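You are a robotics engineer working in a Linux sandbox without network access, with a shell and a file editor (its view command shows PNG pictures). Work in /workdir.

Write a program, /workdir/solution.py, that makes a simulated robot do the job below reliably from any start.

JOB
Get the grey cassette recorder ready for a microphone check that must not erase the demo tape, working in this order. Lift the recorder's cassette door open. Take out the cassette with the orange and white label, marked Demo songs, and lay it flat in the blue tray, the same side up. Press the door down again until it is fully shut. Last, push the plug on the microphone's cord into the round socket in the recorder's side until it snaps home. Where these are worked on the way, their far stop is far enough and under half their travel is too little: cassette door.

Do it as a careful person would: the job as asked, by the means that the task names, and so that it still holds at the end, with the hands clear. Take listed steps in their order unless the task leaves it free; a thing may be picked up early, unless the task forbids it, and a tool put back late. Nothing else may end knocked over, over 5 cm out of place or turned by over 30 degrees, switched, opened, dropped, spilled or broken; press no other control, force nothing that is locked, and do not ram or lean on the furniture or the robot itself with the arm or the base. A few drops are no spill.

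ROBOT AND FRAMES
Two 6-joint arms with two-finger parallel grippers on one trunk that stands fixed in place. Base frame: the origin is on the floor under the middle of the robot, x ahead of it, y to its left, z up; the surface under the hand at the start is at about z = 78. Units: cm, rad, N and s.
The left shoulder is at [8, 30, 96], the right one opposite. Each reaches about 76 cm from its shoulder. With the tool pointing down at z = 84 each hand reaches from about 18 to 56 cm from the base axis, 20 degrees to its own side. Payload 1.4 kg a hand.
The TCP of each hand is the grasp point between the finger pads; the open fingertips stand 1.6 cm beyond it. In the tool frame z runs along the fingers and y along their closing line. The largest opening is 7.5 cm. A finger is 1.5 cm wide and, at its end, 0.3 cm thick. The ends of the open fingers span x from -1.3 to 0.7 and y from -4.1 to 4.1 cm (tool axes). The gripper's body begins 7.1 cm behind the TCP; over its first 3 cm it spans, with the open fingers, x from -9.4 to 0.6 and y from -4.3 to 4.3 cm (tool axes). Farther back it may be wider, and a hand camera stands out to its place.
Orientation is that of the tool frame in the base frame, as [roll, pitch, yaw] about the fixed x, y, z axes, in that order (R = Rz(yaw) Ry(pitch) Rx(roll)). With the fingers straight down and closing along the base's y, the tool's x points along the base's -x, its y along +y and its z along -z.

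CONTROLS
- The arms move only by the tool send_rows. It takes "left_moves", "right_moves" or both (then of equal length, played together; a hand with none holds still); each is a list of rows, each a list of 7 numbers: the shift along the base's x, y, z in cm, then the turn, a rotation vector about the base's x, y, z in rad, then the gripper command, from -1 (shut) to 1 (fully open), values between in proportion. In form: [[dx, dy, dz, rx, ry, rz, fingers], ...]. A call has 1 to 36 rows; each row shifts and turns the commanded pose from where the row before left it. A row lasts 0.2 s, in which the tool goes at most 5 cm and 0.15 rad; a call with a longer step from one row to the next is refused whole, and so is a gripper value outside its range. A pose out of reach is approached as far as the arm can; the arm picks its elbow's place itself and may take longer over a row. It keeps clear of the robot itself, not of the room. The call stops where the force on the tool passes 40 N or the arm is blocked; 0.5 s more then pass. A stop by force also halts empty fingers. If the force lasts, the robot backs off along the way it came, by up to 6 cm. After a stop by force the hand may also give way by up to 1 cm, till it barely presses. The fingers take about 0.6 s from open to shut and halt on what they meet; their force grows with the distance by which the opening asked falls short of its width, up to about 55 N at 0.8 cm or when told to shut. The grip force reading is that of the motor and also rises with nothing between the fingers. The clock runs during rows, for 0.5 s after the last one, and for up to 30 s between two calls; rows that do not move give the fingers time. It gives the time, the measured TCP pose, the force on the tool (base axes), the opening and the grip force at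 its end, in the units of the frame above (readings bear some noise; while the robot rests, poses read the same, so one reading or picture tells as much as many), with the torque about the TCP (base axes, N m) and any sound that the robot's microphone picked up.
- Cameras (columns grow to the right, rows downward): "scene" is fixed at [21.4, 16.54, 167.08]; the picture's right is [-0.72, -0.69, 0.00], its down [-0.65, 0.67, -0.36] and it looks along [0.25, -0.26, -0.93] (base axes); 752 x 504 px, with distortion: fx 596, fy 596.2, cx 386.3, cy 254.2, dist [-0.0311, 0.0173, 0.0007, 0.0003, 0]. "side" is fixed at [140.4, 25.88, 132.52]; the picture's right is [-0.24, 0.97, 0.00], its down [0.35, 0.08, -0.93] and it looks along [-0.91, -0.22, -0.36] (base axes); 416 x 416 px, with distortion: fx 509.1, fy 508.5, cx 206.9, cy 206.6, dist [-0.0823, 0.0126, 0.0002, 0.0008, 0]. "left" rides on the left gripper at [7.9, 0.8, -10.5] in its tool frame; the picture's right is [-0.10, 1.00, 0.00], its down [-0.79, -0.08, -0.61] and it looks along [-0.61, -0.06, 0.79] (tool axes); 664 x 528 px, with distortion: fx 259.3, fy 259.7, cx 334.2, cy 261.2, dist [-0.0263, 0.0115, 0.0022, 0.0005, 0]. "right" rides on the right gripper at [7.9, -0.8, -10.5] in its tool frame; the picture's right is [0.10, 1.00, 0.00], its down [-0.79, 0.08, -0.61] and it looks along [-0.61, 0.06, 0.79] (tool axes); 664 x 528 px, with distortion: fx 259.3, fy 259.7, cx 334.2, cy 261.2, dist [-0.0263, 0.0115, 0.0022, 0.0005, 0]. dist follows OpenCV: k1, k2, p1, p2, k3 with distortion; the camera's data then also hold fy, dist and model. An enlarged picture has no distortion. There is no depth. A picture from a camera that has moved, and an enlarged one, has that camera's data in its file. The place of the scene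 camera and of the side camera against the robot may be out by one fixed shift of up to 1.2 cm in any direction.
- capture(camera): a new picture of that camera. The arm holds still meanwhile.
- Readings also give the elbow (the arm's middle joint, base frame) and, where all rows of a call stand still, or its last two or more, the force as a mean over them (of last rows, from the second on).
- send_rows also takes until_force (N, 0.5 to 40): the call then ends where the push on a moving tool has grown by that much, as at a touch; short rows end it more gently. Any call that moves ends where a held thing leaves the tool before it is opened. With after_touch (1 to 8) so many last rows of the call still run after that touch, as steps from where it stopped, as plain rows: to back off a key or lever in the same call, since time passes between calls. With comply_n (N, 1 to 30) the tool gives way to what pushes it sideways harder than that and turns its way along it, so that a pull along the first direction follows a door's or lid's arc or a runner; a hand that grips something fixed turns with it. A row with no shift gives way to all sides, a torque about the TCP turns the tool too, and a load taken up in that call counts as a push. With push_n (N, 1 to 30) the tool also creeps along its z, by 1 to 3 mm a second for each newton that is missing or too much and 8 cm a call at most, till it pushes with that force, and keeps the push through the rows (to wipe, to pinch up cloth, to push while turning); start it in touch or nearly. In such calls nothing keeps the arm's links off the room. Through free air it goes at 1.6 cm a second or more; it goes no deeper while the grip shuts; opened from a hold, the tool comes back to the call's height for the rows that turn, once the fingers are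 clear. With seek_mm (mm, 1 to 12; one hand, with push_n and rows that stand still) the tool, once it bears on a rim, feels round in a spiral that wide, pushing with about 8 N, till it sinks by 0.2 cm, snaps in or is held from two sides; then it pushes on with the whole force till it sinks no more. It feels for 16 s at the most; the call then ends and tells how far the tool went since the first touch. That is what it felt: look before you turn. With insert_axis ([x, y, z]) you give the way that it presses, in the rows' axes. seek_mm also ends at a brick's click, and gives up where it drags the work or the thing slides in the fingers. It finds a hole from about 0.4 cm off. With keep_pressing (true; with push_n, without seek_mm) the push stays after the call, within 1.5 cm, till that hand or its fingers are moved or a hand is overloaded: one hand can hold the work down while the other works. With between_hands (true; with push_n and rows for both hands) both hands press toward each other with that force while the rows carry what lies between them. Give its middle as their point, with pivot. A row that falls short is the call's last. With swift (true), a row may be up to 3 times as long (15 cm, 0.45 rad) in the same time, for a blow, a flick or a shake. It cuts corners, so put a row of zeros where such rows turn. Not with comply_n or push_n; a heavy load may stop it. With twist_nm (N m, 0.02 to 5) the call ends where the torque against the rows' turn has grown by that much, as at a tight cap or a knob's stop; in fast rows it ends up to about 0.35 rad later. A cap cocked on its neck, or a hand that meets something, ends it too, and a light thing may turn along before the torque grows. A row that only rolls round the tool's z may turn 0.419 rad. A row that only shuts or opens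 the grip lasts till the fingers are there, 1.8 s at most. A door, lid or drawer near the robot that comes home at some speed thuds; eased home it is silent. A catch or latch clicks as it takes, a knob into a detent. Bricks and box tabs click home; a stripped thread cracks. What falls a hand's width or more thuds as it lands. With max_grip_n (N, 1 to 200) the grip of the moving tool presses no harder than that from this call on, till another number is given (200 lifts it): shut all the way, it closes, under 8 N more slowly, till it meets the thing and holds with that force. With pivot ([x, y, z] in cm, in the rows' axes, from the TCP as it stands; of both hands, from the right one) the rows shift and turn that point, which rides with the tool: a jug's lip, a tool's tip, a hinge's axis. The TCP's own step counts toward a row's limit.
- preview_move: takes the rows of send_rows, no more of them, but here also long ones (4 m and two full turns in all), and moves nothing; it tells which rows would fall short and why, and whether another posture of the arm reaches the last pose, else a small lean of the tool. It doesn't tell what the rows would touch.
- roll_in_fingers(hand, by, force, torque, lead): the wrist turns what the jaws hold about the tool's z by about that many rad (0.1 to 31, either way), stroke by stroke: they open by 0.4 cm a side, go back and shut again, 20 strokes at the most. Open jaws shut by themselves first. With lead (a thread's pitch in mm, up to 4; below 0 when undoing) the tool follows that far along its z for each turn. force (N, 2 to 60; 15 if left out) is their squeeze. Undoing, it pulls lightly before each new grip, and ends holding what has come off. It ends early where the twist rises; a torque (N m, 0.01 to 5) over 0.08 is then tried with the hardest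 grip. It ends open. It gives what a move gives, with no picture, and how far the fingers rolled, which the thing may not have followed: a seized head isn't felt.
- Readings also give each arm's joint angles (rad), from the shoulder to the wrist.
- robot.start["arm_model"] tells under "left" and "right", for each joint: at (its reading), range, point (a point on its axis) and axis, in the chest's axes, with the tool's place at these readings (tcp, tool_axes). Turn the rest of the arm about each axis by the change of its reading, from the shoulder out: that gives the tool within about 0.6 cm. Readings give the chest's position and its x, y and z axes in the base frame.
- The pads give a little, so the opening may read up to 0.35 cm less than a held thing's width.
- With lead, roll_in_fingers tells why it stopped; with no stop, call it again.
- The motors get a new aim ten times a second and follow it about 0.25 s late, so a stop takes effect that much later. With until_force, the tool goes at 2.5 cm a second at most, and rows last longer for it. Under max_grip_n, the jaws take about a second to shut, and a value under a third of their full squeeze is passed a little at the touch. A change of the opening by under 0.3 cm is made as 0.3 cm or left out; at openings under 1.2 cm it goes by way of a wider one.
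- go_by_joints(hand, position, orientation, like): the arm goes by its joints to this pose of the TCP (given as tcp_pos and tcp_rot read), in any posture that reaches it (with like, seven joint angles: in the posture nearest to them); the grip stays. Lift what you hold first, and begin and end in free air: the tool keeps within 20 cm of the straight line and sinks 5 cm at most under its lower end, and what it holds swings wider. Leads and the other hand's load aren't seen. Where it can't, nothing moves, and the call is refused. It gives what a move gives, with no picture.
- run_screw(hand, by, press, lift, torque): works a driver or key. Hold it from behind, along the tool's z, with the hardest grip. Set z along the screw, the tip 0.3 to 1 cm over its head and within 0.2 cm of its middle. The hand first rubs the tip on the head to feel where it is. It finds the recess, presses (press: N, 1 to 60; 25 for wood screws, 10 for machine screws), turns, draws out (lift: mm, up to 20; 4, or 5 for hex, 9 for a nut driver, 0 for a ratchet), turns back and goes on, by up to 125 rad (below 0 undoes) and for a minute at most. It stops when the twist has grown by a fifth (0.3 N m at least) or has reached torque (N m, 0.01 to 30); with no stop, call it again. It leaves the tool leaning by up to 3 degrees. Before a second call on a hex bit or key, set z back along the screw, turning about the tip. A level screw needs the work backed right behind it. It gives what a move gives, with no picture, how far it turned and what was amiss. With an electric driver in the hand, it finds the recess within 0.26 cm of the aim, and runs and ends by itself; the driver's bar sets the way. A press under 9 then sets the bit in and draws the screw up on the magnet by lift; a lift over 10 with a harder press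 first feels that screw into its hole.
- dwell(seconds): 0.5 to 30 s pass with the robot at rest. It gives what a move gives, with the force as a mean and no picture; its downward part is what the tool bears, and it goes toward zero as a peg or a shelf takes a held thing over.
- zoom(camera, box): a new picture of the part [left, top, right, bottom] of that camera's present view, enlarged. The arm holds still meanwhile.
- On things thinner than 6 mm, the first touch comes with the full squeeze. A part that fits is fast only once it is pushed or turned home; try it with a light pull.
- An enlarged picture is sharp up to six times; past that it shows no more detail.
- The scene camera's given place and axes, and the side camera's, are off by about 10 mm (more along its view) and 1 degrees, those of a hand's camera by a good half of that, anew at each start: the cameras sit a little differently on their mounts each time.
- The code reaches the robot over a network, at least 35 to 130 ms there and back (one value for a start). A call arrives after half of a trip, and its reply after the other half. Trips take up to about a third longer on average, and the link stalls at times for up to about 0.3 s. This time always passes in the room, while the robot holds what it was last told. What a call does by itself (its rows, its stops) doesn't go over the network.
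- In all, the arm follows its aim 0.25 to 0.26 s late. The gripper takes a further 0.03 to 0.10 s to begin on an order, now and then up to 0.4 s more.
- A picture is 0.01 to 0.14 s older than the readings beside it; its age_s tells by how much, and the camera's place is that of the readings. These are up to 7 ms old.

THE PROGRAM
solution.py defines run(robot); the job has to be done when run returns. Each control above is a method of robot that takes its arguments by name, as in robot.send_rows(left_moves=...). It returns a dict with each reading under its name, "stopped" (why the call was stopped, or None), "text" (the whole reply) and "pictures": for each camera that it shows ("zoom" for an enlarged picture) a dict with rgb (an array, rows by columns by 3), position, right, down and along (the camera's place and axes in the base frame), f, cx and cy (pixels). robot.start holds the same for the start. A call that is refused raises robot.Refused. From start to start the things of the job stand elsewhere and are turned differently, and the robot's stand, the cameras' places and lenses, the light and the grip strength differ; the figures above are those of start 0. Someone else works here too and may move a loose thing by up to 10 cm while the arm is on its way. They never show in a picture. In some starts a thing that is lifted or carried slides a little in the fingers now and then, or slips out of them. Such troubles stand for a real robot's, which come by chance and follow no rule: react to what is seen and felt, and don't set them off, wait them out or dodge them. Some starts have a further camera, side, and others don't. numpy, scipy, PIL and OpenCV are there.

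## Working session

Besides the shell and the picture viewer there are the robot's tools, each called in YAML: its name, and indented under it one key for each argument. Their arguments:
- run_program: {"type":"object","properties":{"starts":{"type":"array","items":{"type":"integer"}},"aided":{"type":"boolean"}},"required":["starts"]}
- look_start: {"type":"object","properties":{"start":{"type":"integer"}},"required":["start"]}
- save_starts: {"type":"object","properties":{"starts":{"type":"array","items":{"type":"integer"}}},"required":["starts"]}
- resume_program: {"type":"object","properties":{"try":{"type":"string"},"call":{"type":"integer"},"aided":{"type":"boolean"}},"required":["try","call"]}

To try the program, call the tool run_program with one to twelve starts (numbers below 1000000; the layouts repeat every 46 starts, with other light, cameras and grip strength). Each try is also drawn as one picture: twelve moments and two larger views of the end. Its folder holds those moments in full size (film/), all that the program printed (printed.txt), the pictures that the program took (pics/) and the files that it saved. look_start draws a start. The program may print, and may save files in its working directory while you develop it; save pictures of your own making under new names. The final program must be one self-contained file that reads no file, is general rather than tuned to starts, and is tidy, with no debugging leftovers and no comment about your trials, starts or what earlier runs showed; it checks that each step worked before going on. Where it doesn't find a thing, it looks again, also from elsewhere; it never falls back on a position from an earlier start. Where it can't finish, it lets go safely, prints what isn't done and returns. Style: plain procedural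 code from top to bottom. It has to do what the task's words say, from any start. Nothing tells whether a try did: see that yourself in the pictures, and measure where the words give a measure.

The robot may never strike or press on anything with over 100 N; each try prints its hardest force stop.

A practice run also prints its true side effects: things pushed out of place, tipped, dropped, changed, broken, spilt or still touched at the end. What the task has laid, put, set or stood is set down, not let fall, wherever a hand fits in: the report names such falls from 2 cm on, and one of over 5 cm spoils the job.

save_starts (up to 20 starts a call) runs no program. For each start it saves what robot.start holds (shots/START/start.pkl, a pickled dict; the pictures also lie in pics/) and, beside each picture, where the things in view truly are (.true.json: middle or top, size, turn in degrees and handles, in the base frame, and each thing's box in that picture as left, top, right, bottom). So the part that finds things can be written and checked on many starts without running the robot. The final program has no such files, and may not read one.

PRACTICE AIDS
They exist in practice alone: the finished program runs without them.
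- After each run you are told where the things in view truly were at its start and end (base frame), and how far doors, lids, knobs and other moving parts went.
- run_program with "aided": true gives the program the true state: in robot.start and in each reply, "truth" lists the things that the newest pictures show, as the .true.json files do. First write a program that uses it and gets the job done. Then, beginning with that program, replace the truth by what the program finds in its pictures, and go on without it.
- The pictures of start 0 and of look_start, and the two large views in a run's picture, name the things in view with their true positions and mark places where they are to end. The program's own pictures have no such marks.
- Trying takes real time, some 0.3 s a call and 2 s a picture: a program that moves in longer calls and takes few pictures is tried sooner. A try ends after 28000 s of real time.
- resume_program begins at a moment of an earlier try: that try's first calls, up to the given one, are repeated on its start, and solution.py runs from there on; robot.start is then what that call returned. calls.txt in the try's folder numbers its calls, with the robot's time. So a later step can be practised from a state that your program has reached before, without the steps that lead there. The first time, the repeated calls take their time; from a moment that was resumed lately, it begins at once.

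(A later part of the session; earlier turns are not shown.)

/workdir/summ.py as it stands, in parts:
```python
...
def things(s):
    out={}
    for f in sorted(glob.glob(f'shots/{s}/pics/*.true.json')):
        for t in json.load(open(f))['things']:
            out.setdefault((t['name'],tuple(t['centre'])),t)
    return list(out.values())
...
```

View /workdir/v/d.png

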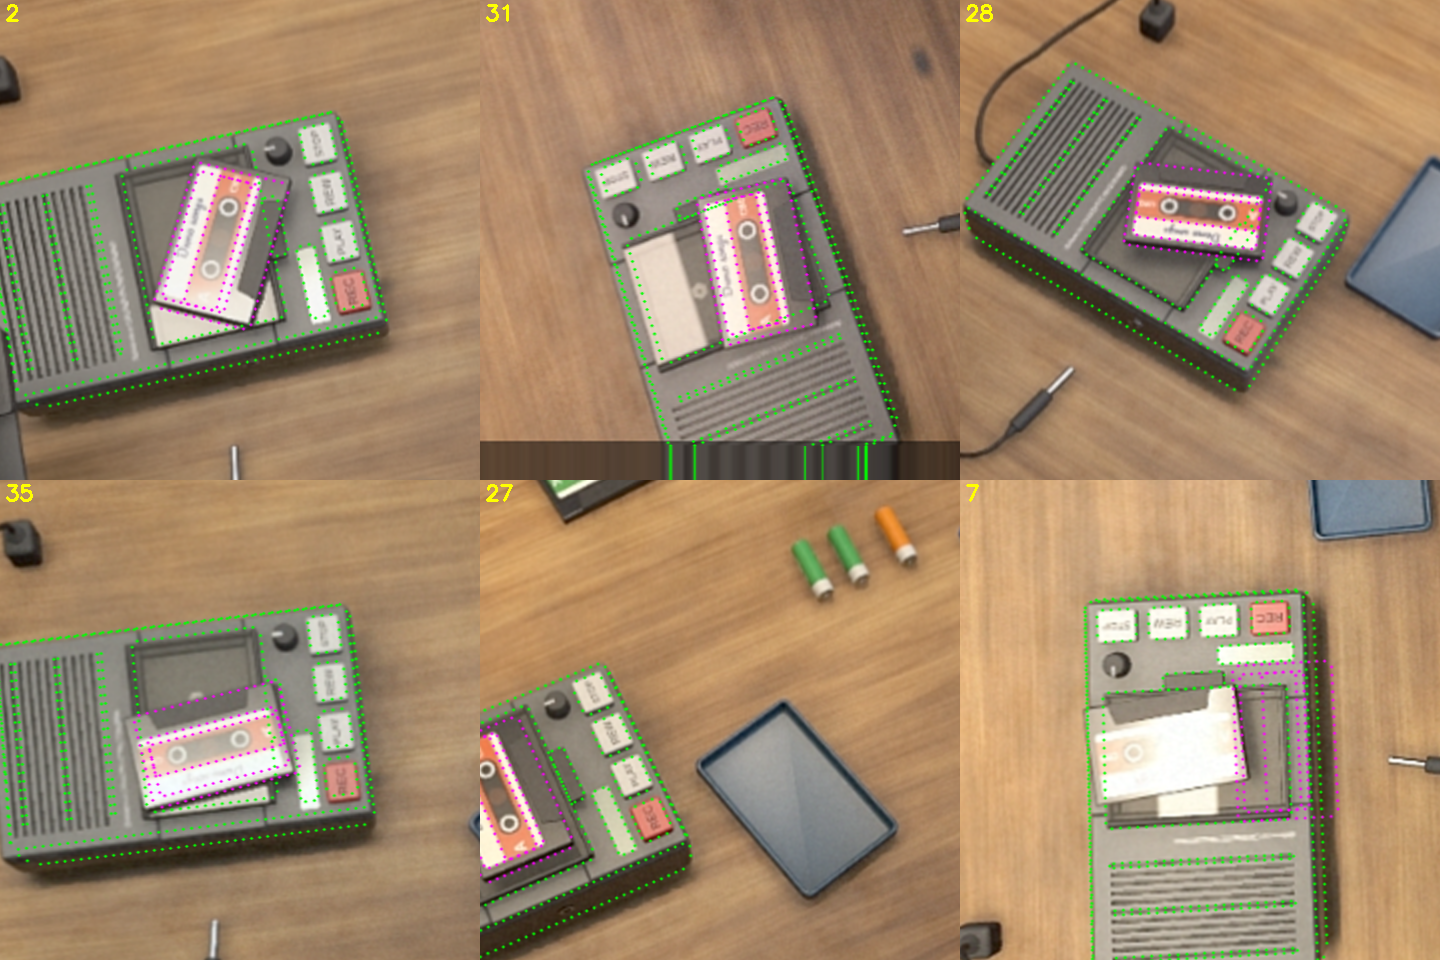

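```bash
cd /workdir && ls && cat p0_head.py && cat p1_vision.py
```

```text
ba.py
bf.py
crop.py
dev.py
dump.py
e1.py
e2.py
e_base.py
kin.py
mont.py
ortho.py
p0_head.py
p1_vision.py
pics
runs
shots
solution.py
start0
summ.py
t1.py
t2.py
t3.py
t4.py
v
"""Ready the cassette recorder for a microphone check: open its door, lay the demo
cassette in the blue tray, shut the door and plug the microphone in.

A cassette that lies on the shut door is first set aside on the desk, since it would
fall off as the door rises. Things are found by fitting outline models to the pictures,
and the same fits tell where each hand truly is. Lengths are in cm, angles in rad.
"""
import cv2
import numpy as np
from numpy import radians
from numpy.linalg import inv, norm
from scipy.spatial.transform import Rotation

DESK = 78.0

# Tints: how a part's colour differs from what surrounds it, as weights on red, green and blue.
LIGHT, DARK = (0.33, 0.33, 0.33), (-0.33, -0.33, -0.33)
RED, NOT_WOOD = (1.0, -1.0, 0.0), (-0.8, 0.0, 0.4)

# Models are lists of rounded boxes: middle, half size of the core, rounding radius, tint.
# The recorder's frame lies on the desk under its middle, with the socket towards -x.
RECORDER = [((0, 0, 2.2), (6.98, 11.9, 1.9), 0.5, NOT_WOOD),
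            ((0, 0, 4.7), (7.14, 12.12, 0.2), 0.1, NOT_WOOD),
            ((-4.0, -8.25, 5.02), (2.5, 0.6, 0), 0, LIGHT),
            ((-5.1, -10.54, 5.28), (1.1, 0.92, 0.27), 0.12, RED)]
RECORDER += [((x, -10.54, 5.28), (1.1, 0.92, 0.27), 0.12, LIGHT) for x in (-1.7, 1.7, 5.1)]
RECORDER += [((0, y, 5.0), (6.0, 0.14, 0), 0, DARK) for y in (5.1, 8.1, 11.1)]
DOOR = [((0, -1.75, 5.48), (5.87, 4.28, 0.34), 0.1, DARK),
        ((0, -6.64, 5.87), (1.98, 0.52, 0.13), 0, DARK)]
CASSETTE = [((0, 0, 0), (4.86, 3.06, 0.33), 0.12, DARK),
            ((0, 0.655, 0.46), (4.4, 2.065, 0), 0, LIGHT),
            ((0, 0.185, 0.46), (4.4, 1.095, 0), 0, RED)]
TRAY = [((0, 0, 0.7), (6.3, 4.05, 0.5), 0.2, NOT_WOOD)]

# The plug is a row of rods along x, pin ahead: from, to, radius, tint, ends that show.
PLUG = [(-1.8, 1.8, 0.6, DARK, (-1, 1)), (1.8, 4.3, 0.27, NOT_WOOD, (1,)), (-2.6, -1.8, 0.33, DARK, ())]

# One finger's outline as its camera sees it (tool frame, y from the pad), and points for each stretch.
FINGER = [(-3.15, 0.0, -2.02), (-1.65, -0.06, -0.09), (-0.41, -0.06, 1.31), (0.59, -0.04, 1.35),
          (0.72, 0.2, 1.25), (0.77, 0.65, -1.49), (0.85, 1.52, -3.81)]
FINGER_POINTS = (8, 8, 8, 4, 14, 10)

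# ---------------------------------------------------------------- poses

def frame(position=(0, 0, 0), rotvec=(0, 0, 0)):
    """A 4x4 pose from a position and a rotation vector."""
    pose = np.eye(4)
    pose[:3, :3] = Rotation.from_rotvec(rotvec).as_matrix()
    pose[:3, 3] = position
    return pose


def apply(pose, points):
    return np.asarray(points, float) @ pose[:3, :3].T + pose[:3, 3]


def yaw_of(pose):
    return np.arctan2(pose[1, 0], pose[0, 0])


def wrap(angle, period=2 * np.pi):
    return (angle + period / 2) % period - period / 2


def varied(pose, pivot, twists):
    """The pose moved by each twist (shift, then turn), given in the frame pivot."""
    moves = np.tile(np.eye(4), (len(twists), 1, 1))
    moves[:, :3, :3] = Rotation.from_rotvec(twists[:, 3:]).as_matrix()
    moves[:, :3, 3] = twists[:, :3]
    return pivot @ moves @ inv(pivot) @ pose


# ---------------------------------------------------------------- fitting models to pictures

def make_view(picture):
    """An undistorted picture with its camera's pose."""
    f, centre = picture["f"], np.array([picture["cx"], picture["cy"]])
    image = np.ascontiguousarray(picture["rgb"])
    if picture.get("dist") is not None:
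        lens = np.array([[f, 0, centre[0]], [0, picture.get("fy", f), centre[1]], [0, 0, 1]])
        square = lens.copy()
        square[1, 1] = f
        image = cv2.undistort(image, lens, np.array(picture["dist"], float), None, square)
    pose = np.eye(4)
    axes = np.column_stack([picture["right"], picture["down"], picture["along"]])
    pose[:3, :3] = Rotation.from_matrix(axes).as_matrix()
    pose[:3, 3] = picture["position"]
    free = np.zeros(image.shape[:2], np.uint8)
    free[3:-3, 3:-3] = 1
    return {"image": image.astype(np.float32), "f": f, "centre": centre, "pose": pose, "free": free}


def project(view, points):
    local = (points - view["pose"][:3, 3]) @ view["pose"][:3, :3]
    return view["centre"] + view["f"] * local[..., :2] / np.maximum(local[..., 2:], 0.5)


def on_level(view, pixels, z):
    """Where the rays through these pixels meet the height z."""
    rays = np.c_[(np.atleast_2d(pixels) - view["centre"]) / view["f"], np.ones(len(np.atleast_2d(pixels)))]
    rays = rays @ view["pose"][:3, :3].T
    eye = view["pose"][:3, 3]
    return eye + rays * (z - eye[2]) / np.minimum(rays[:, 2:], -1e-6)


def sample(image, pixels):
    pixels = np.asarray(pixels, np.float32)
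    return cv2.remap(image, pixels[..., 0], pixels[..., 1], cv2.INTER_LINEAR)


def outline(view, parts, pose, spacing=5.0):
    """Points on the visible outlines of a model's parts, in the model's frame:
    their places, directions along the outline and the tints expected inside."""
    eye = apply(inv(pose), view["pose"][:3, 3])
    points, tangents, tints, owners = [], [], [], []
    for index, (middle, half, radius, tint) in enumerate(parts):
        if tint is None:
            continue
        middle, half = np.array(middle, float), np.array(half, float)
        for axis in range(3):
            a, b = (axis + 1) % 3, (axis + 2) % 3
            for sign_a, sign_b in ((1, 1), (1, -1), (-1, 1), (-1, -1)):
                sees_a = sign_a * (eye[a] - middle[a]) > half[a]
                sees_b = sign_b * (eye[b] - middle[b]) > half[b]
                if sees_a == sees_b or half[axis] == 0:
                    continue
                side = np.zeros(3)
                side[[a, b]] = sign_a, sign_b
                along, centre = np.eye(3)[axis], middle + side * half
                outward = np.cross(along, centre - eye)
                length = 2 * half[axis] * view["f"] * norm(outward) / norm(centre - eye) ** 2
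                count = int(min(length / spacing + 0.5, 60))
                if outward @ side < 0:
                    along, outward = -along, -outward
                steps = ((np.arange(count) + 0.5) / max(count, 1) * 2 - 1) * half[axis]
                points.append(centre + radius * outward / norm(outward) + steps[:, None] * along)
                tangents += [along] * count
                tints += [tint] * count
                owners += [index] * count
    if not owners:
        return np.zeros((0, 3)), np.zeros((0, 3)), np.zeros((0, 3))
    points, owners = np.vstack(points), np.array(owners)
    middles = np.array([part[0] for part in parts], float)
    halves = np.array([np.add(part[1], 0.8 * part[2]) for part in parts])
    rays = (eye - points)[:, None] + 1e-9
    first = (middles - halves - points[:, None]) / rays
    second = (middles + halves - points[:, None]) / rays
    enter = np.maximum(np.minimum(first, second).max(2), 0)
    leave = np.minimum(np.maximum(first, second).min(2), 1)
    hidden = (leave - enter) * norm(rays, axis=2) > 0.25
    hidden[np.arange(len(points)), owners] = False
    shown = ~hidden.any(1)
    return points[shown], np.array(tangents)[shown], np.array(tints, float)[shown]


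def rod_outline(view, rods, pose):
    """The outline of rods that lie along the model's x axis, in the form that outline gives."""
    eye = apply(inv(pose), view["pose"][:3, 3])
    axis = np.array([1.0, 0, 0])
    toward = np.array([0, eye[1], eye[2]]) / norm(eye[1:])
    aside = np.cross(axis, toward)
    points, outwards, tangents, tints = [], [], [], []
    for start, end, radius, tint, ends in rods:
        for side in (aside, -aside):
            for x in np.arange(start + 0.15, end - 0.1, 0.15):
                points.append(x * axis + radius * side)
                outwards.append(side)
                tangents.append(axis)
        for sign in ends:
            x = end if sign > 0 else start
            rim = -toward if sign * (eye[0] - x) > 0 else toward
            for angle in (-0.9, -0.7, 0.7, 0.9) if radius > 0.5 else (-0.6, -0.3, 0, 0.3, 0.6):
                points.append(x * axis + radius * (np.cos(angle) * rim + np.sin(angle) * aside))
                outwards.append(sign * axis)
                tangents.append(np.cos(angle) * aside - np.sin(angle) * rim)
        tints += [tint] * (len(points) - len(tints))
    points, tangents = np.array(points), np.array(tangents)
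    flip = np.sign((np.cross(tangents, points - eye) * outwards).sum(1))
    return points, tangents * flip[:, None], np.array(tints)


def plug_outline(view, pose):
    return rod_outline(view, PLUG, pose)


def finger_outline(width):
    """The outline of both fingers at this opening, in the tool frame."""
    points, tangents = [], []
    for side in (1, -1):
        line = (np.array(FINGER) + [0, width / 2, 0]) * [1, side, 1]
        for a, b, count in zip(line[:-1], line[1:], FINGER_POINTS):
            points += list(a + (b - a) * (np.arange(count)[:, None] + 0.5) / count)
            tangents += [side * (b - a) / norm(b - a)] * count
    return np.array(points), np.array(tangents), np.tile(DARK, (len(points), 1))


def edge_pixels(view, edges, poses):
    """Pixels and outward unit normals of outline points under one pose or many."""
    points, tangents, _ = edges
    turn = np.swapaxes(poses[..., :3, :3], -1, -2)
    world = points @ turn + poses[..., None, :3, 3]
    pixels = project(view, world)
    along = project(view, world + 0.01 * tangents @ turn) - pixels
    along /= norm(along, axis=-1, keepdims=True) + 1e-12
    return pixels, np.stack([along[..., 1], -along[..., 0]], -1)


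def rate_poses(view, edges, poses, blur):
    """How well the picture's edges, blurred, agree with the outline under each pose."""
    key = ("slopes", blur)
    if key not in view:
        soft = cv2.GaussianBlur(view["image"], (0, 0), blur)
        scale = blur * view["free"][..., None] / (soft.mean(2, keepdims=True) + 15)
        view[key] = [np.gradient(soft, axis=axis).astype(np.float32) * scale.astype(np.float32) for axis in (1, 0)]
    tints = edges[2]
    pixels, normals = edge_pixels(view, edges, poses)
    across = [(sample(slope, pixels) * tints).sum(-1) for slope in view[key]]
    inward = -(across[0] * normals[..., 0] + across[1] * normals[..., 1])
    sideways = np.abs(across[0] * normals[..., 1] - across[1] * normals[..., 0])
    return np.tanh((inward - sideways).clip(0) / 0.12).mean(-1)


def match_edges(view, edges, pose, reach):
    """For each outline point, the offset to the best edge along its normal, and that edge's strength."""
    tints = edges[2]
    pixels, normals = edge_pixels(view, edges, pose)
    if "linear" not in view:
        view["linear"] = cv2.GaussianBlur(view["image"] ** 2, (0, 0), 0.7)
    offsets = np.arange(-reach - 2, reach + 2.1, 0.5)
    line = pixels[:, None] + offsets[:, None] * normals[:, None]
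    along = normals[:, None, ::-1] * [1.5, -1.5]
    light = sum(sample(view["linear"], line + k * along) for k in (-1, 0, 1)) / 3
    profile = (light * tints[:, None]).sum(-1)
    slope = profile[:, :-4] - profile[:, 4:]
    level = np.sqrt(light[:, :-4].mean(-1) + light[:, 4:].mean(-1))
    inner = (slope / (level + 20) ** 2)[:, 1:-1]
    offsets = offsets[2:-2]
    peaks = (slope[:, 1:-1] >= slope[:, :-2]) & (slope[:, 1:-1] > slope[:, 2:]) & (np.abs(offsets[1:-1]) <= reach)
    merit = peaks * np.tanh(inner / 0.3) * np.exp(-0.5 * (offsets[1:-1] / reach) ** 2)
    best, row = merit.argmax(1) + 1, np.arange(len(pixels))
    before, peak, after = slope[row, best - 1], slope[row, best], slope[row, best + 1]
    offset = offsets[best] + 0.25 * (after - before) / np.maximum(2 * peak - before - after, 1e-6)
    free = sample(view["free"], pixels[None])[0] > 0
    strength = np.where(merit.max(1) > 0.03, np.tanh(inner[row, best - 1] / 0.1), 0) * free
    return np.where(strength > 0, offset, 0), strength, free


def outline_slopes(view, edges, pose, pivot, twist):
    """How far each outline point moves across the outline per unit of each twist."""
    steps = np.vstack([np.zeros(6), 1e-4 * np.eye(6)])
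    pixels, normals = edge_pixels(view, edges, varied(pose, pivot, twist + steps))
    return ((pixels[1:] - pixels[0]) * normals[0]).sum(-1).T / 1e-4


def refine(view, shape, pose, pivot, slack, twist, reaches=(6, 4, 3, 2, 2, 2)):
    """Pull the outline onto the picture's edges. Returns the twist, the summed
    support of the outline's points and their number in view."""
    slack = np.asarray(slack, float)
    support, count = 0.0, 0
    for reach in reaches:
        here = varied(pose, pivot, twist[None])[0]
        edges = shape(view, here)
        if len(edges[0]) < 6:
            return twist, 0.0, 0
        offset, strength, free = match_edges(view, edges, here, reach)
        jacobian = outline_slopes(view, edges, pose, pivot, twist) * slack
        current = twist / np.where(slack > 0, slack, np.inf)
        change = np.zeros(6)
        for _ in range(4):
            rest = offset - jacobian @ change
            weight = strength / (1 + (rest / (0.35 * reach)) ** 2) / 4
            change = np.linalg.solve((jacobian.T * weight) @ jacobian + np.eye(6),
                                     (jacobian.T * weight) @ offset - current)
        twist = twist + change * slack
        support, count = (strength * np.exp(-0.5 * rest ** 2)).sum(), free.sum()
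    return twist, support, count


def fit(view, model, pose, pivot, slack, search=1500):
    """The pose of a model near a guess. slack is the guess's spread in the six twists
    about pivot. Returns the pose and the share of its outline that was found."""
    slack = np.asarray(slack, float)
    shape = model if callable(model) else lambda view, at: outline(view, model, at)
    starts = [np.zeros(6)]
    edges = shape(view, pose)
    if search and len(edges[0]) > 6:
        random = np.random.default_rng(0)
        some = random.permutation(len(edges[0]))[:160]
        edges = [column[some] for column in edges]
        slopes = outline_slopes(view, edges, pose, pivot, np.zeros(6)) * slack
        stiffness = slopes.T @ slopes / len(slopes)
        twists = random.normal(size=(3 * search, 6))
        size = np.sqrt(np.trace(stiffness))
        for blur in [b for b in (8, 6, 4) if b < max(size / 4, 5)] + [3, 2, 1.5]:
            rating = rate_poses(view, edges, varied(pose, pivot, twists * slack), blur)
            rating -= 0.001 * (twists ** 2).sum(1)
            best = twists[np.argsort(-rating)[:40]]
            spread = inv(stiffness / (0.6 * blur) ** 2 + 4 * np.eye(6))
            noise = random.multivariate_normal(np.zeros(6), spread, search)
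            twists = np.vstack([best, best[random.integers(0, len(best), search)] + noise])
        starts += list(best[:15:3] * slack)
    results = [refine(view, shape, pose, pivot, slack, start) for start in starts]
    twist, support, count = max(results, key=lambda r: r[1] / (r[2] + 30))
    return varied(pose, pivot, twist[None])[0], support / (count + 10)


def blobs(view, mask, z, smallest, largest):
    """Middles, at height z, of the mask's patches whose area (cm2) is in range, largest first."""
    _, _, stats, middles = cv2.connectedComponentsWithStats(mask.astype(np.uint8))
    spots = on_level(view, middles[1:], z) if len(middles) > 1 else np.zeros((0, 3))
    areas = stats[1:, cv2.CC_STAT_AREA] * (norm(spots - view["pose"][:3, 3], axis=1) / view["f"]) ** 2
    return [spots[i] for i in np.argsort(-areas) if smallest < areas[i] < largest]


def best_fit(view, model, spots, anchor, spread):
    """The best level pose of a model, turned any way, whose anchor point lies near one of the spots."""
    best = None, 0.0
    for spot in spots:
        pose, _ = fit(view, model, frame(spot - anchor), frame(spot), (spread, spread, 0, 0, 0, 3.0))
        found = fit(view, model, pose, pose, (0.5, 0.5, 0.5, 0.01, 0.01, 0.05), search=200)
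        best = max(best, found, key=lambda result: result[1])
    return best


def colours(view):
    """Red, green and blue, each relative to the picture's brightness around it."""
    soft = cv2.GaussianBlur(view["image"], (0, 0), 1.0) + 8
    return np.moveaxis(soft / soft.mean(2, keepdims=True), 2, 0)


def find_recorder(view):
    red, green, blue = colours(view)
    keys = blobs(view, (red - green > 0.4) & (green - blue < 0.35 * (red - green)), DESK + 5.6, 0.8, 12)
    return best_fit(view, RECORDER + DOOR, keys[:8], np.array([-5.1, -10.54, 5.6]), 0.4)


def find_tray(view):
    red, _, blue = colours(view)
    size = max(3, int(view["f"] / 60) | 1)
    mask = cv2.morphologyEx((blue - red > 0.1).astype(np.uint8), cv2.MORPH_OPEN, np.ones((size, size)))
    return best_fit(view, TRAY, blobs(view, mask, DESK + 1, 20, 160)[:6], np.array([0, 0, 1.0]), 1.5)


def find_plug(view, near, reach):
    grey = view["image"].mean(2)
    scale = view["f"] / norm(view["pose"][:3, 3] - near)
    disc = lambda size: cv2.getStructuringElement(cv2.MORPH_ELLIPSE, (int(size * scale) | 1,) * 2)
    dark = grey < 0.75 * cv2.morphologyEx(grey, cv2.MORPH_CLOSE, disc(2.5))
    barrels = blobs(view, cv2.morphologyEx(dark.astype(np.uint8), cv2.MORPH_OPEN, disc(0.7)), DESK + 0.6, 1.5, 10)
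    barrels = sorted((b for b in barrels if norm(b - near) < reach), key=lambda b: norm(b - near))
    return best_fit(view, plug_outline, barrels[:6], np.zeros(3), 0.4)
```

```bash
cd /workdir && cat kin.py e_base.py dev.py dump.py t3.py summ.py mont.py
```

```text
import numpy as np
from scipy.spatial.transform import Rotation as Ro
SH={'left':30.,'right':-30.}
L1=26.4;L2=np.hypot(24.5,6);A2=np.arctan2(6,24.5)
def ik(hand,p,R):
    """returns (q, margin_cm of stretch)"""
    w5=np.array(p)-16.63*R[:,2]-4.4*R[:,0]
    yaw=np.arctan2(w5[1]-SH[hand],w5[0]-6)
    Rz=Ro.from_euler('z',yaw).as_matrix()
    M=Rz.T@R; z=M[:,2]
    side=np.arcsin(np.clip(z[1],-1,1)); pitch=np.arctan2(-z[2],z[0])
    B=Ro.from_euler('y',pitch).as_matrix()@Ro.from_euler('z',side).as_matrix()
    x=B.T@M[:,0]; roll=np.arctan2(x[1],-x[2])
    r=np.hypot(w5[0]-6,w5[1]-SH[hand])-2-7.4*np.cos(pitch); h=w5[2]-96+7.4*np.sin(pitch)
    D=np.hypot(r,h); c=np.clip((D*D-L1*L1-L2*L2)/(2*L1*L2),-1,1); e=np.arccos(c)
    q2=np.arctan2(r,h)-np.arctan2(L2*np.sin(e),L1+L2*np.cos(e)); q3=e+A2
    q4=pitch-q2-(q3-np.pi/2)
    return np.array([yaw,q2,q3,q4,side,roll]),L1+L2-D
def tool(head,tilt,side=0):
    """head: heading of lean; tilt from vertical about closing line; side: about heading"""
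    R0=np.array([[-1,0,0],[0,1,0],[0,0,-1.]])
    return Ro.from_euler('z',head).as_matrix()@Ro.from_euler('x',side).as_matrix()@Ro.from_euler('y',-tilt).as_matrix()@R0
def ok(hand,p,R,m=1.0):
    q,s=ik(hand,p,R)
    return s>m and abs(q[3])<1.5 and abs(q[4])<1.5 and abs(q[5])<2.0 and q[2]<3.0
if __name__=='__main__':
    print(ik('left',[39.71,29.76,88.54],tool(0,0)))
    from summ import things
    for s in range(36):
        T={t['name']:t for t in things(s)}
        out=f'{s:2d}'
        for n,z in(('cassette tape',85.8),('blue battery tray',80)):
            c=T[n]['centre'];yaw=T[n]['yaw']
            out+=f' | {c[0]:.0f},{c[1]:.0f} {(yaw+90)%180-90:4.0f}'
            for h in SH:
                best=None
                for tilt in range(0,76,5):
                    for hd in(yaw,yaw+180):
                        a=np.radians(hd)
                        p=np.array([c[0],c[1],z])-(2.0 if n[0]=='c' else 2.0)*np.array([np.cos(a),np.sin(a),0])*(tilt>0)
                        if best is None and ok(h,p,tool(a,np.radians(tilt))): best=(tilt,int((hd+180)%360-180))
                out+=f' {h[0]}:{str(best):11s}'
        print(out)
import numpy as np, cv2, pickle
from scipy.spatial.transform import Rotation as Ro
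S={}
def tool(head,tilt,side=0):
    R0=np.array([[-1,0,0],[0,1,0],[0,0,-1.]])
    return Ro.from_euler('z',head).as_matrix()@Ro.from_euler('x',side).as_matrix()@Ro.from_euler('y',-tilt).as_matrix()@R0
def pose(h):
    r=S['r'];return np.array(r[h+'_tcp_pos']),Ro.from_euler('xyz',r[h+'_tcp_rot']).as_matrix()
def show(h,tag=''):
    r=S['r'];print(tag,'t',r['t'],r[h+'_tcp_pos'],r[h+'_tcp_rot'],'F',r[h+'_contact_force'],'w',r[h+'_width'],r[h+'_grasp_force'],r['stopped'],list(r.get('pictures',{})))
def rows(robot,h,rw,**k):
    S['r']=robot.send_rows(**{h+'_moves':[list(map(float,x)) for x in rw]},**k);return S['r']
def move(robot,h,p,R,g=1,step=3.,**k):
    p0,R0=pose(h);d=np.array(p)-p0;w=Ro.from_matrix(R@R0.T).as_rotvec()
    n=int(max(1,np.ceil(np.linalg.norm(d)/step),np.ceil(np.linalg.norm(w)/.12)))
    rows(robot,h,[[*(d/n),*(w/n),g]]*n,**k)
    p1,R1=pose(h);print(' move err',np.round(p1-p,2),np.round(np.degrees(Ro.from_matrix(R1@R.T).as_rotvec()),2),S['r'][h+'_contact_force'],S['r']['stopped'])
LOG=[]
def keep(r,name):
    LOG.append((name,r));pickle.dump(LOG,open('log.pkl','wb'))
    return r
def px(p,X):
    d=np.array(X)-p['position'];x,y,z=d@p['right'],d@p['down'],d@p['along']
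    return np.array([p['cx']+p['f']*x/z,p['cy']+p['f']*y/z])
def zoom_at(robot,cam,p,X,r,name):
    u,v=px(p,X);return keep(robot.zoom(camera=cam,box=[int(u-r),int(v-r),int(u+r),int(v+r)]),name)
import pickle,glob,time,json,sys
exec(open('/workdir/p0_head.py').read());exec(open('/workdir/p1_vision.py').read())
from dump import load,grid
from summ import things
np.set_printoptions(precision=2,suppress=True,linewidth=170)
def draw(view,items,scale=1,text=''):
    im=(255*(view['image'][...,::-1]/255)**.75).astype(np.uint8).copy()
    im[view['free']==0]//=2
    im=cv2.resize(im,None,fx=scale,fy=scale,interpolation=cv2.INTER_CUBIC if scale>=1 else cv2.INTER_AREA)
    for parts,pose,col in items:
        e=parts(view,pose) if callable(parts) else outline(view,parts,pose,4)
        if len(e[0])==0: continue
        for u in edge_pixels(view,e,pose)[0]:
            if np.abs(u).max()<5000: cv2.circle(im,tuple(np.round(((u+.5)*scale-.5)*16).astype(int)),14,col,-1,cv2.LINE_AA,4)
    cv2.putText(im,text,(5,18),0,.6,(0,255,255),2)
    return im
def tcp(r,h):
    T=np.eye(4);T[:3,:3]=Rotation.from_euler('xyz',r[h+'_tcp_rot']).as_matrix();T[:3,3]=r[h+'_tcp_pos'];return T
def rv(T): return np.degrees(Rotation.from_matrix(T[:3,:3]).as_rotvec())
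def placed(parts,T,tint=True):
    return [(apply(T,m),h,r,t if tint else None) for m,h,r,t in parts]
import pickle,sys,cv2,numpy as np,glob
def load(run):
    return pickle.load(open(glob.glob(f'runs/{run}*/**/log.pkl',recursive=True)[0],'rb'))
def grid(ims,n,path,gamma=1.):
    h=max(i.shape[0] for i in ims);w=max(i.shape[1] for i in ims)
    ims=[np.pad(i,((0,h-i.shape[0]),(0,w-i.shape[1]),(0,0))) for i in ims]
    while len(ims)%n: ims.append(np.zeros_like(ims[0]))
    g=np.vstack([np.hstack(ims[i:i+n]) for i in range(0,len(ims),n)])
    cv2.imwrite(path,(255*(g/255.)**gamma).astype(np.uint8))
if __name__=='__main__':
    L=dict(load(sys.argv[1]));ims=[]
    for n in sys.argv[2:]:
        p=list(L[n]['pictures'].values())[0];i=p['rgb'][...,::-1].copy();cv2.putText(i,n,(5,20),0,.7,(0,255,255),2);ims.append(i)
    grid(ims,2,'v/d.png',.7)
from dev import *
from mont import pic
from multiprocessing import Pool
cv2.setNumThreads(1)
def one(s):
    T={t['name']:t for t in things(s)};v=make_view(pic(s,'scene'));t0=time.time()
    c=np.array(T['cassette door']['centre'])+[0,2.4,0];c[2]=78
    R,q=find_recorder(v)
    if R is None: return f'{s} no recorder'
    o=f'{s:2d} rec {q:.2f} {R[:3,3]-c} {rv(R)}'
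    v['pose']=frame(c)@inv(R)@v['pose']
    def rep(n,res,per,off=0):
        P,q=res
        if P is None: return f' |{n[-4:]} NONE'
        return f' |{n[-4:]} {q:.2f} {(P[:2,3]-T[n]["centre"][:2])} {np.degrees(wrap(yaw_of(P)-radians(T[n]["yaw"]+off),per)):.0f}'
    o+=rep('cassette tape',best_fit(v,CASSETTE,[c+[0,-2,6.45]],np.zeros(3),1.8),2*np.pi)
    o+=rep('blue battery tray',find_tray(v),np.pi)
    o+=rep('microphone plug',find_plug(v,c+[-14,0,.6],25),2*np.pi,90)
    return o+f' {time.time()-t0:.0f}s'
np.set_printoptions(precision=1,suppress=True,sign='+',floatmode='fixed')
with Pool(2) as p:
    for o in p.map(one,[int(a) for a in sys.argv[1:]] or range(36)): print(o)
import json,pickle,glob,sys
import numpy as np
def things(s):
    out={}
    for f in sorted(glob.glob(f'shots/{s}/pics/*.true.json')):
        for t in json.load(open(f))['things']:
            out.setdefault((t['name'],tuple(t['centre'])),t)
    return list(out.values())
if __name__=='__main__':
  names={}
  for s in range(36):
    d=pickle.load(open(f'shots/{s}/start.pkl','rb'))
    T=things(s)
    for t in T: names[t['name']]=names.get(t['name'],0)+1
    g=lambda n:[t for t in T if t['name']==n]
    line=f"{s:2d} cams={list(d['pictures'])[3:]} "
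    for n in ['cassette recorder','cassette tape','blue battery tray','microphone plug','recorder microphone socket','microphone']:
        for t in g(n): line+=f"|{n.split()[-1][:4]} {t['centre']} {t.get('yaw')} "
    print(line)
    print('     ',d['left_tcp_pos'],d['right_tcp_pos'],d['chest position'],d['pictures']['scene']['position'],d['pictures']['scene']['along'],d['pictures']['scene']['f'],d['pictures']['scene']['rgb'].shape if 'rgb' in d['pictures']['scene'] else '', d['pictures']['left']['f'], d['pictures']['left']['rgb'].shape, [t['size'] for t in g('cassette recorder')+g('blue battery tray')+g('microphone plug')])
  print(names)
import pickle,sys,cv2,numpy as np
def pic(s,c): return pickle.load(open(f'shots/{s}/start.pkl','rb'))['pictures'][c]
if __name__=='__main__':
    ss=[int(a) for a in sys.argv[3:]]
    ims=[pic(s,sys.argv[1])['rgb'][...,::-1].copy() for s in ss]
    for i,s in zip(ims,ss): cv2.putText(i,str(s),(5,25),0,1,(0,255,255),2)
    while len(ims)%2: ims.append(np.zeros_like(ims[0]))
    cv2.imwrite(sys.argv[2],np.vstack([np.hstack(ims[i:i+2]) for i in range(0,len(ims),2)]))
```

View /workdir/start0/pics/000_scene.png

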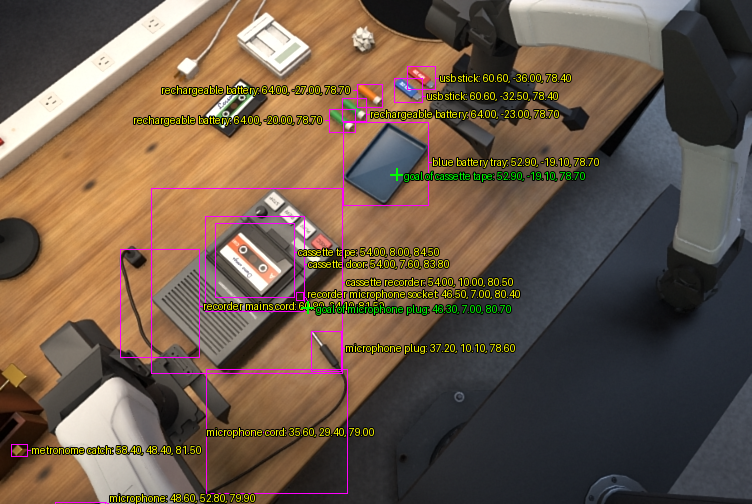

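View /workdir/start0/pics/000_side.png

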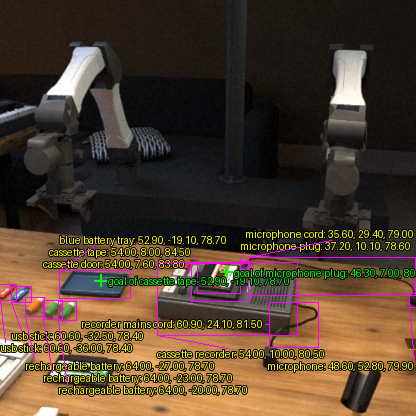

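```bash
cd /workdir && python3 -c "
from summ import things
import json
for t in things(0): print(json.dumps(t))
for s in range(36):
    T={t['name']:t for t in things(s)}
    r=T['cassette door']['centre'];c=T['cassette tape'];tr=T['blue battery tray']
    print(s,r[0],round(r[1]+2.4,1),'cas',round(c['centre'][0]-r[0],1),round(c['centre'][1]-r[1]-2.4,1),c['yaw'],'tray',tr['centre'][:2],tr['yaw'])
"
```

```text
{"name": "cassette door", "centre": [54.0, 7.6, 83.8], "handles": [[54.0, 3.2, 83.9]], "moves": "turns", "axis": [-1.0, 0.0, 0.0], "pivot": [54.0, 12.4, 83.6], "now": -0.0, "shut_open": [0.0, 100.0], "box": [62, 319, 156, 348]}
{"name": "cassette tape", "centre": [54.0, 8.0, 84.5], "size": [10.0, 6.4, 0.9], "yaw": 0.0, "tilt": 0, "foot_top_z": [84.0, 84.9], "box": [72, 337, 142, 374]}
{"name": "blue battery tray", "centre": [52.9, -19.1, 78.7], "size": [13.0, 8.5, 1.4], "yaw": 98.0, "tilt": 0, "foot_top_z": [78.0, 79.4], "box": [-5, 323, 37, 366]}
{"name": "microphone plug", "centre": [37.2, 10.1, 78.6], "size": [1.2, 1.2, 3.6], "yaw": -100.0, "tilt": 90, "foot_top_z": [77.9, 79.3], "box": [44, 151, 109, 237]}
{"name": "recorder microphone socket", "centre": [46.5, 7.0, 80.4], "size": [1.3, 1.3, 0.3], "yaw": -90.0, "tilt": 90, "foot_top_z": [79.7, 81.1], "box": [99, 287, 115, 297]}
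{"name": "microphone cord", "centre": [35.6, 29.4, 79.0], "corners": [[35.0, 10.5, 78.5], [44.7, 45.9, 79.1], [42.3, 46.0, 80.5], [31.9, 12.3, 78.4]], "top_z": 81.0, "box": [26, 71, 571, 205]}
{"name": "recorder mains cord", "centre": [60.9, 24.1, 81.5], "corners": [[70.0, 20.0, 81.2], [70.0, 20.0, 81.2], [53.3, 26.0, 79.6], [52.0, 22.3, 79.5]], "top_z": 84.1, "box": [282, 298, 336, 416]}
{"name": "usb stick", "centre": [60.6, -32.5, 78.4], "size": [1.8, 0.8, 4.2], "yaw": 90.0, "tilt": 90, "foot_top_z": [78.0, 78.8]}
{"name": "usb stick", "centre": [60.6, -36.0, 78.4], "size": [1.8, 0.8, 4.2], "yaw": 90.0, "tilt": 90, "foot_top_z": [78.0, 78.8]}
{"name": "cassette recorder", "centre": [54.0, 10.0, 80.5], "size": [15.0, 25.0, 5.0], "yaw": 0.0, "tilt": 0, "foot_top_z": [78.0, 83.0], "box": [-1, 258, 304, 383]}
{"name": "rechargeable battery", "centre": [64.0, -27.0, 78.7], "size": [5.0, 1.4, 1.4], "yaw": -180.0, "tilt": 0, "foot_top_z": [78.0, 79.4], "box": [-6, 380, 21, 401]}
{"name": "tempo weight", "centre": [60.4, 46.7, 92.2], "handles": [[60.2, 46.7, 92.1]], "moves": "slides", "axis": [0.03, -0.29, 0.96], "now": 4.0, "shut_open": [0.0, 8.5], "box": [577, 447, 617, 480]}
{"name": "rechargeable battery", "centre": [64.0, -23.0, 78.7], "size": [5.0, 1.4, 1.4], "yaw": -180.0, "tilt": 0, "foot_top_z": [78.0, 79.4], "box": [1, 375, 42, 399]}
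{"name": "metronome catch", "centre": [58.4, 48.4, 81.5], "handles": [[58.3, 48.4, 81.5]], "moves": "slides", "axis": [0.11, -0.99, 0.0], "now": 1.59, "shut_open": [0.0, 1.6], "box": [537, 320, 548, 330]}
{"name": "microphone", "centre": [48.6, 52.8, 79.9], "size": [5.0, 5.0, 16.4], "yaw": 145.0, "tilt": 84, "foot_top_z": [75.6, 84.3], "box": [528, 189, 674, 289]}
{"name": "rechargeable battery", "centre": [64.0, -20.0, 78.7], "size": [5.0, 1.4, 1.4], "yaw": -180.0, "tilt": 0, "foot_top_z": [78.0, 79.4], "box": [20, 373, 59, 397]}
0 54.0 10.0 cas 0.0 -2.0 0.0 tray [52.9, -19.1] 98.0
1 54.0 10.0 cas 1.1 -2.0 39.0 tray [46.7, -24.7] 32.0
2 54.0 15.0 cas -0.2 -3.4 -27.0 tray [52.0, -18.3] 97.0
3 64.0 0.0 cas 0.0 -2.0 0.0 tray [49.5, -25.2] -69.0
4 64.0 10.0 cas 0.9 -3.5 1.0 tray [51.5, -10.6] -86.0
5 64.0 10.0 cas -2.1 -0.8 -171.0 tray [53.0, -16.0] -79.0
6 59.0 10.0 cas -0.1 -3.1 -75.0 tray [54.2, -18.6] -112.0
7 64.0 10.0 cas 1.8 -2.6 7.0 tray [52.2, -12.9] 93.0
8 59.0 10.0 cas -1.0 -1.6 148.0 tray [55.4, -16.0] 55.0
9 69.0 5.0 cas -0.1 -2.9 65.0 tray [54.4, -20.7] 162.0
10 59.0 10.0 cas 0.0 -3.2 53.0 tray [53.6, -21.1] 78.0
11 54.0 10.0 cas 1.5 -2.3 173.0 tray [47.3, -24.0] 30.0
12 59.0 10.0 cas 1.0 -0.4 -175.0 tray [59.5, -11.1] -92.0
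13 54.0 10.0 cas 0.0 -2.0 0.0 tray [51.8, -19.7] -33.0
14 69.0 5.0 cas -0.1 -3.6 152.0 tray [56.5, -24.2] 17.0
15 54.0 10.0 cas 0.5 -2.3 -89.0 tray [50.3, -19.7] 76.0
16 59.0 10.0 cas -0.6 -3.2 -10.0 tray [56.6, -23.2] -34.0
17 64.0 10.0 cas 1.4 -2.9 166.0 tray [55.4, -14.2] -14.0
18 59.0 15.0 cas 0.2 -3.0 92.0 tray [51.5, -16.4] -110.0
19 64.0 10.0 cas 2.3 -2.1 -72.0 tray [59.5, -15.2] 148.0
20 69.0 5.0 cas 0.8 -2.2 -9.0 tray [56.8, -17.1] 48.0
21 59.0 10.0 cas -2.1 -1.1 -1.0 tray [51.4, -19.7] 46.0
22 59.0 10.0 cas 0.0 -2.0 0.0 tray [50.7, -22.5] -4.0
23 69.0 5.0 cas -1.7 -2.0 -80.0 tray [54.6, -24.9] 111.0
24 59.0 15.0 cas 2.8 -2.2 -88.0 tray [53.2, -20.6] 117.0
25 59.0 10.0 cas -0.1 -3.1 169.0 tray [62.7, -9.7] 165.0
26 64.0 10.0 cas 0.0 -2.0 0.0 tray [51.1, -12.6] -76.0
27 64.0 10.0 cas 0.0 -2.0 0.0 tray [57.9, -11.0] -166.0
28 59.0 10.0 cas 0.9 -3.1 115.0 tray [69.4, -8.5] -2.0
29 54.0 10.0 cas 1.3 -6.1 76.0 tray [52.7, -14.2] 122.0
30 54.0 10.0 cas 1.2 -2.0 -98.0 tray [58.8, -11.1] -17.0
31 54.0 10.0 cas -2.3 -1.8 -97.0 tray [49.6, -26.8] -174.0
32 64.0 10.0 cas 1.7 -3.3 125.0 tray [49.5, -20.0] 82.0
33 64.0 10.0 cas -1.7 -2.7 174.0 tray [51.1, -14.1] -83.0
34 59.0 15.0 cas -0.7 -2.8 74.0 tray [52.3, -9.3] -96.0
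35 64.0 10.0 cas -1.9 -2.3 97.0 tray [52.7, -15.5] 31.0
```

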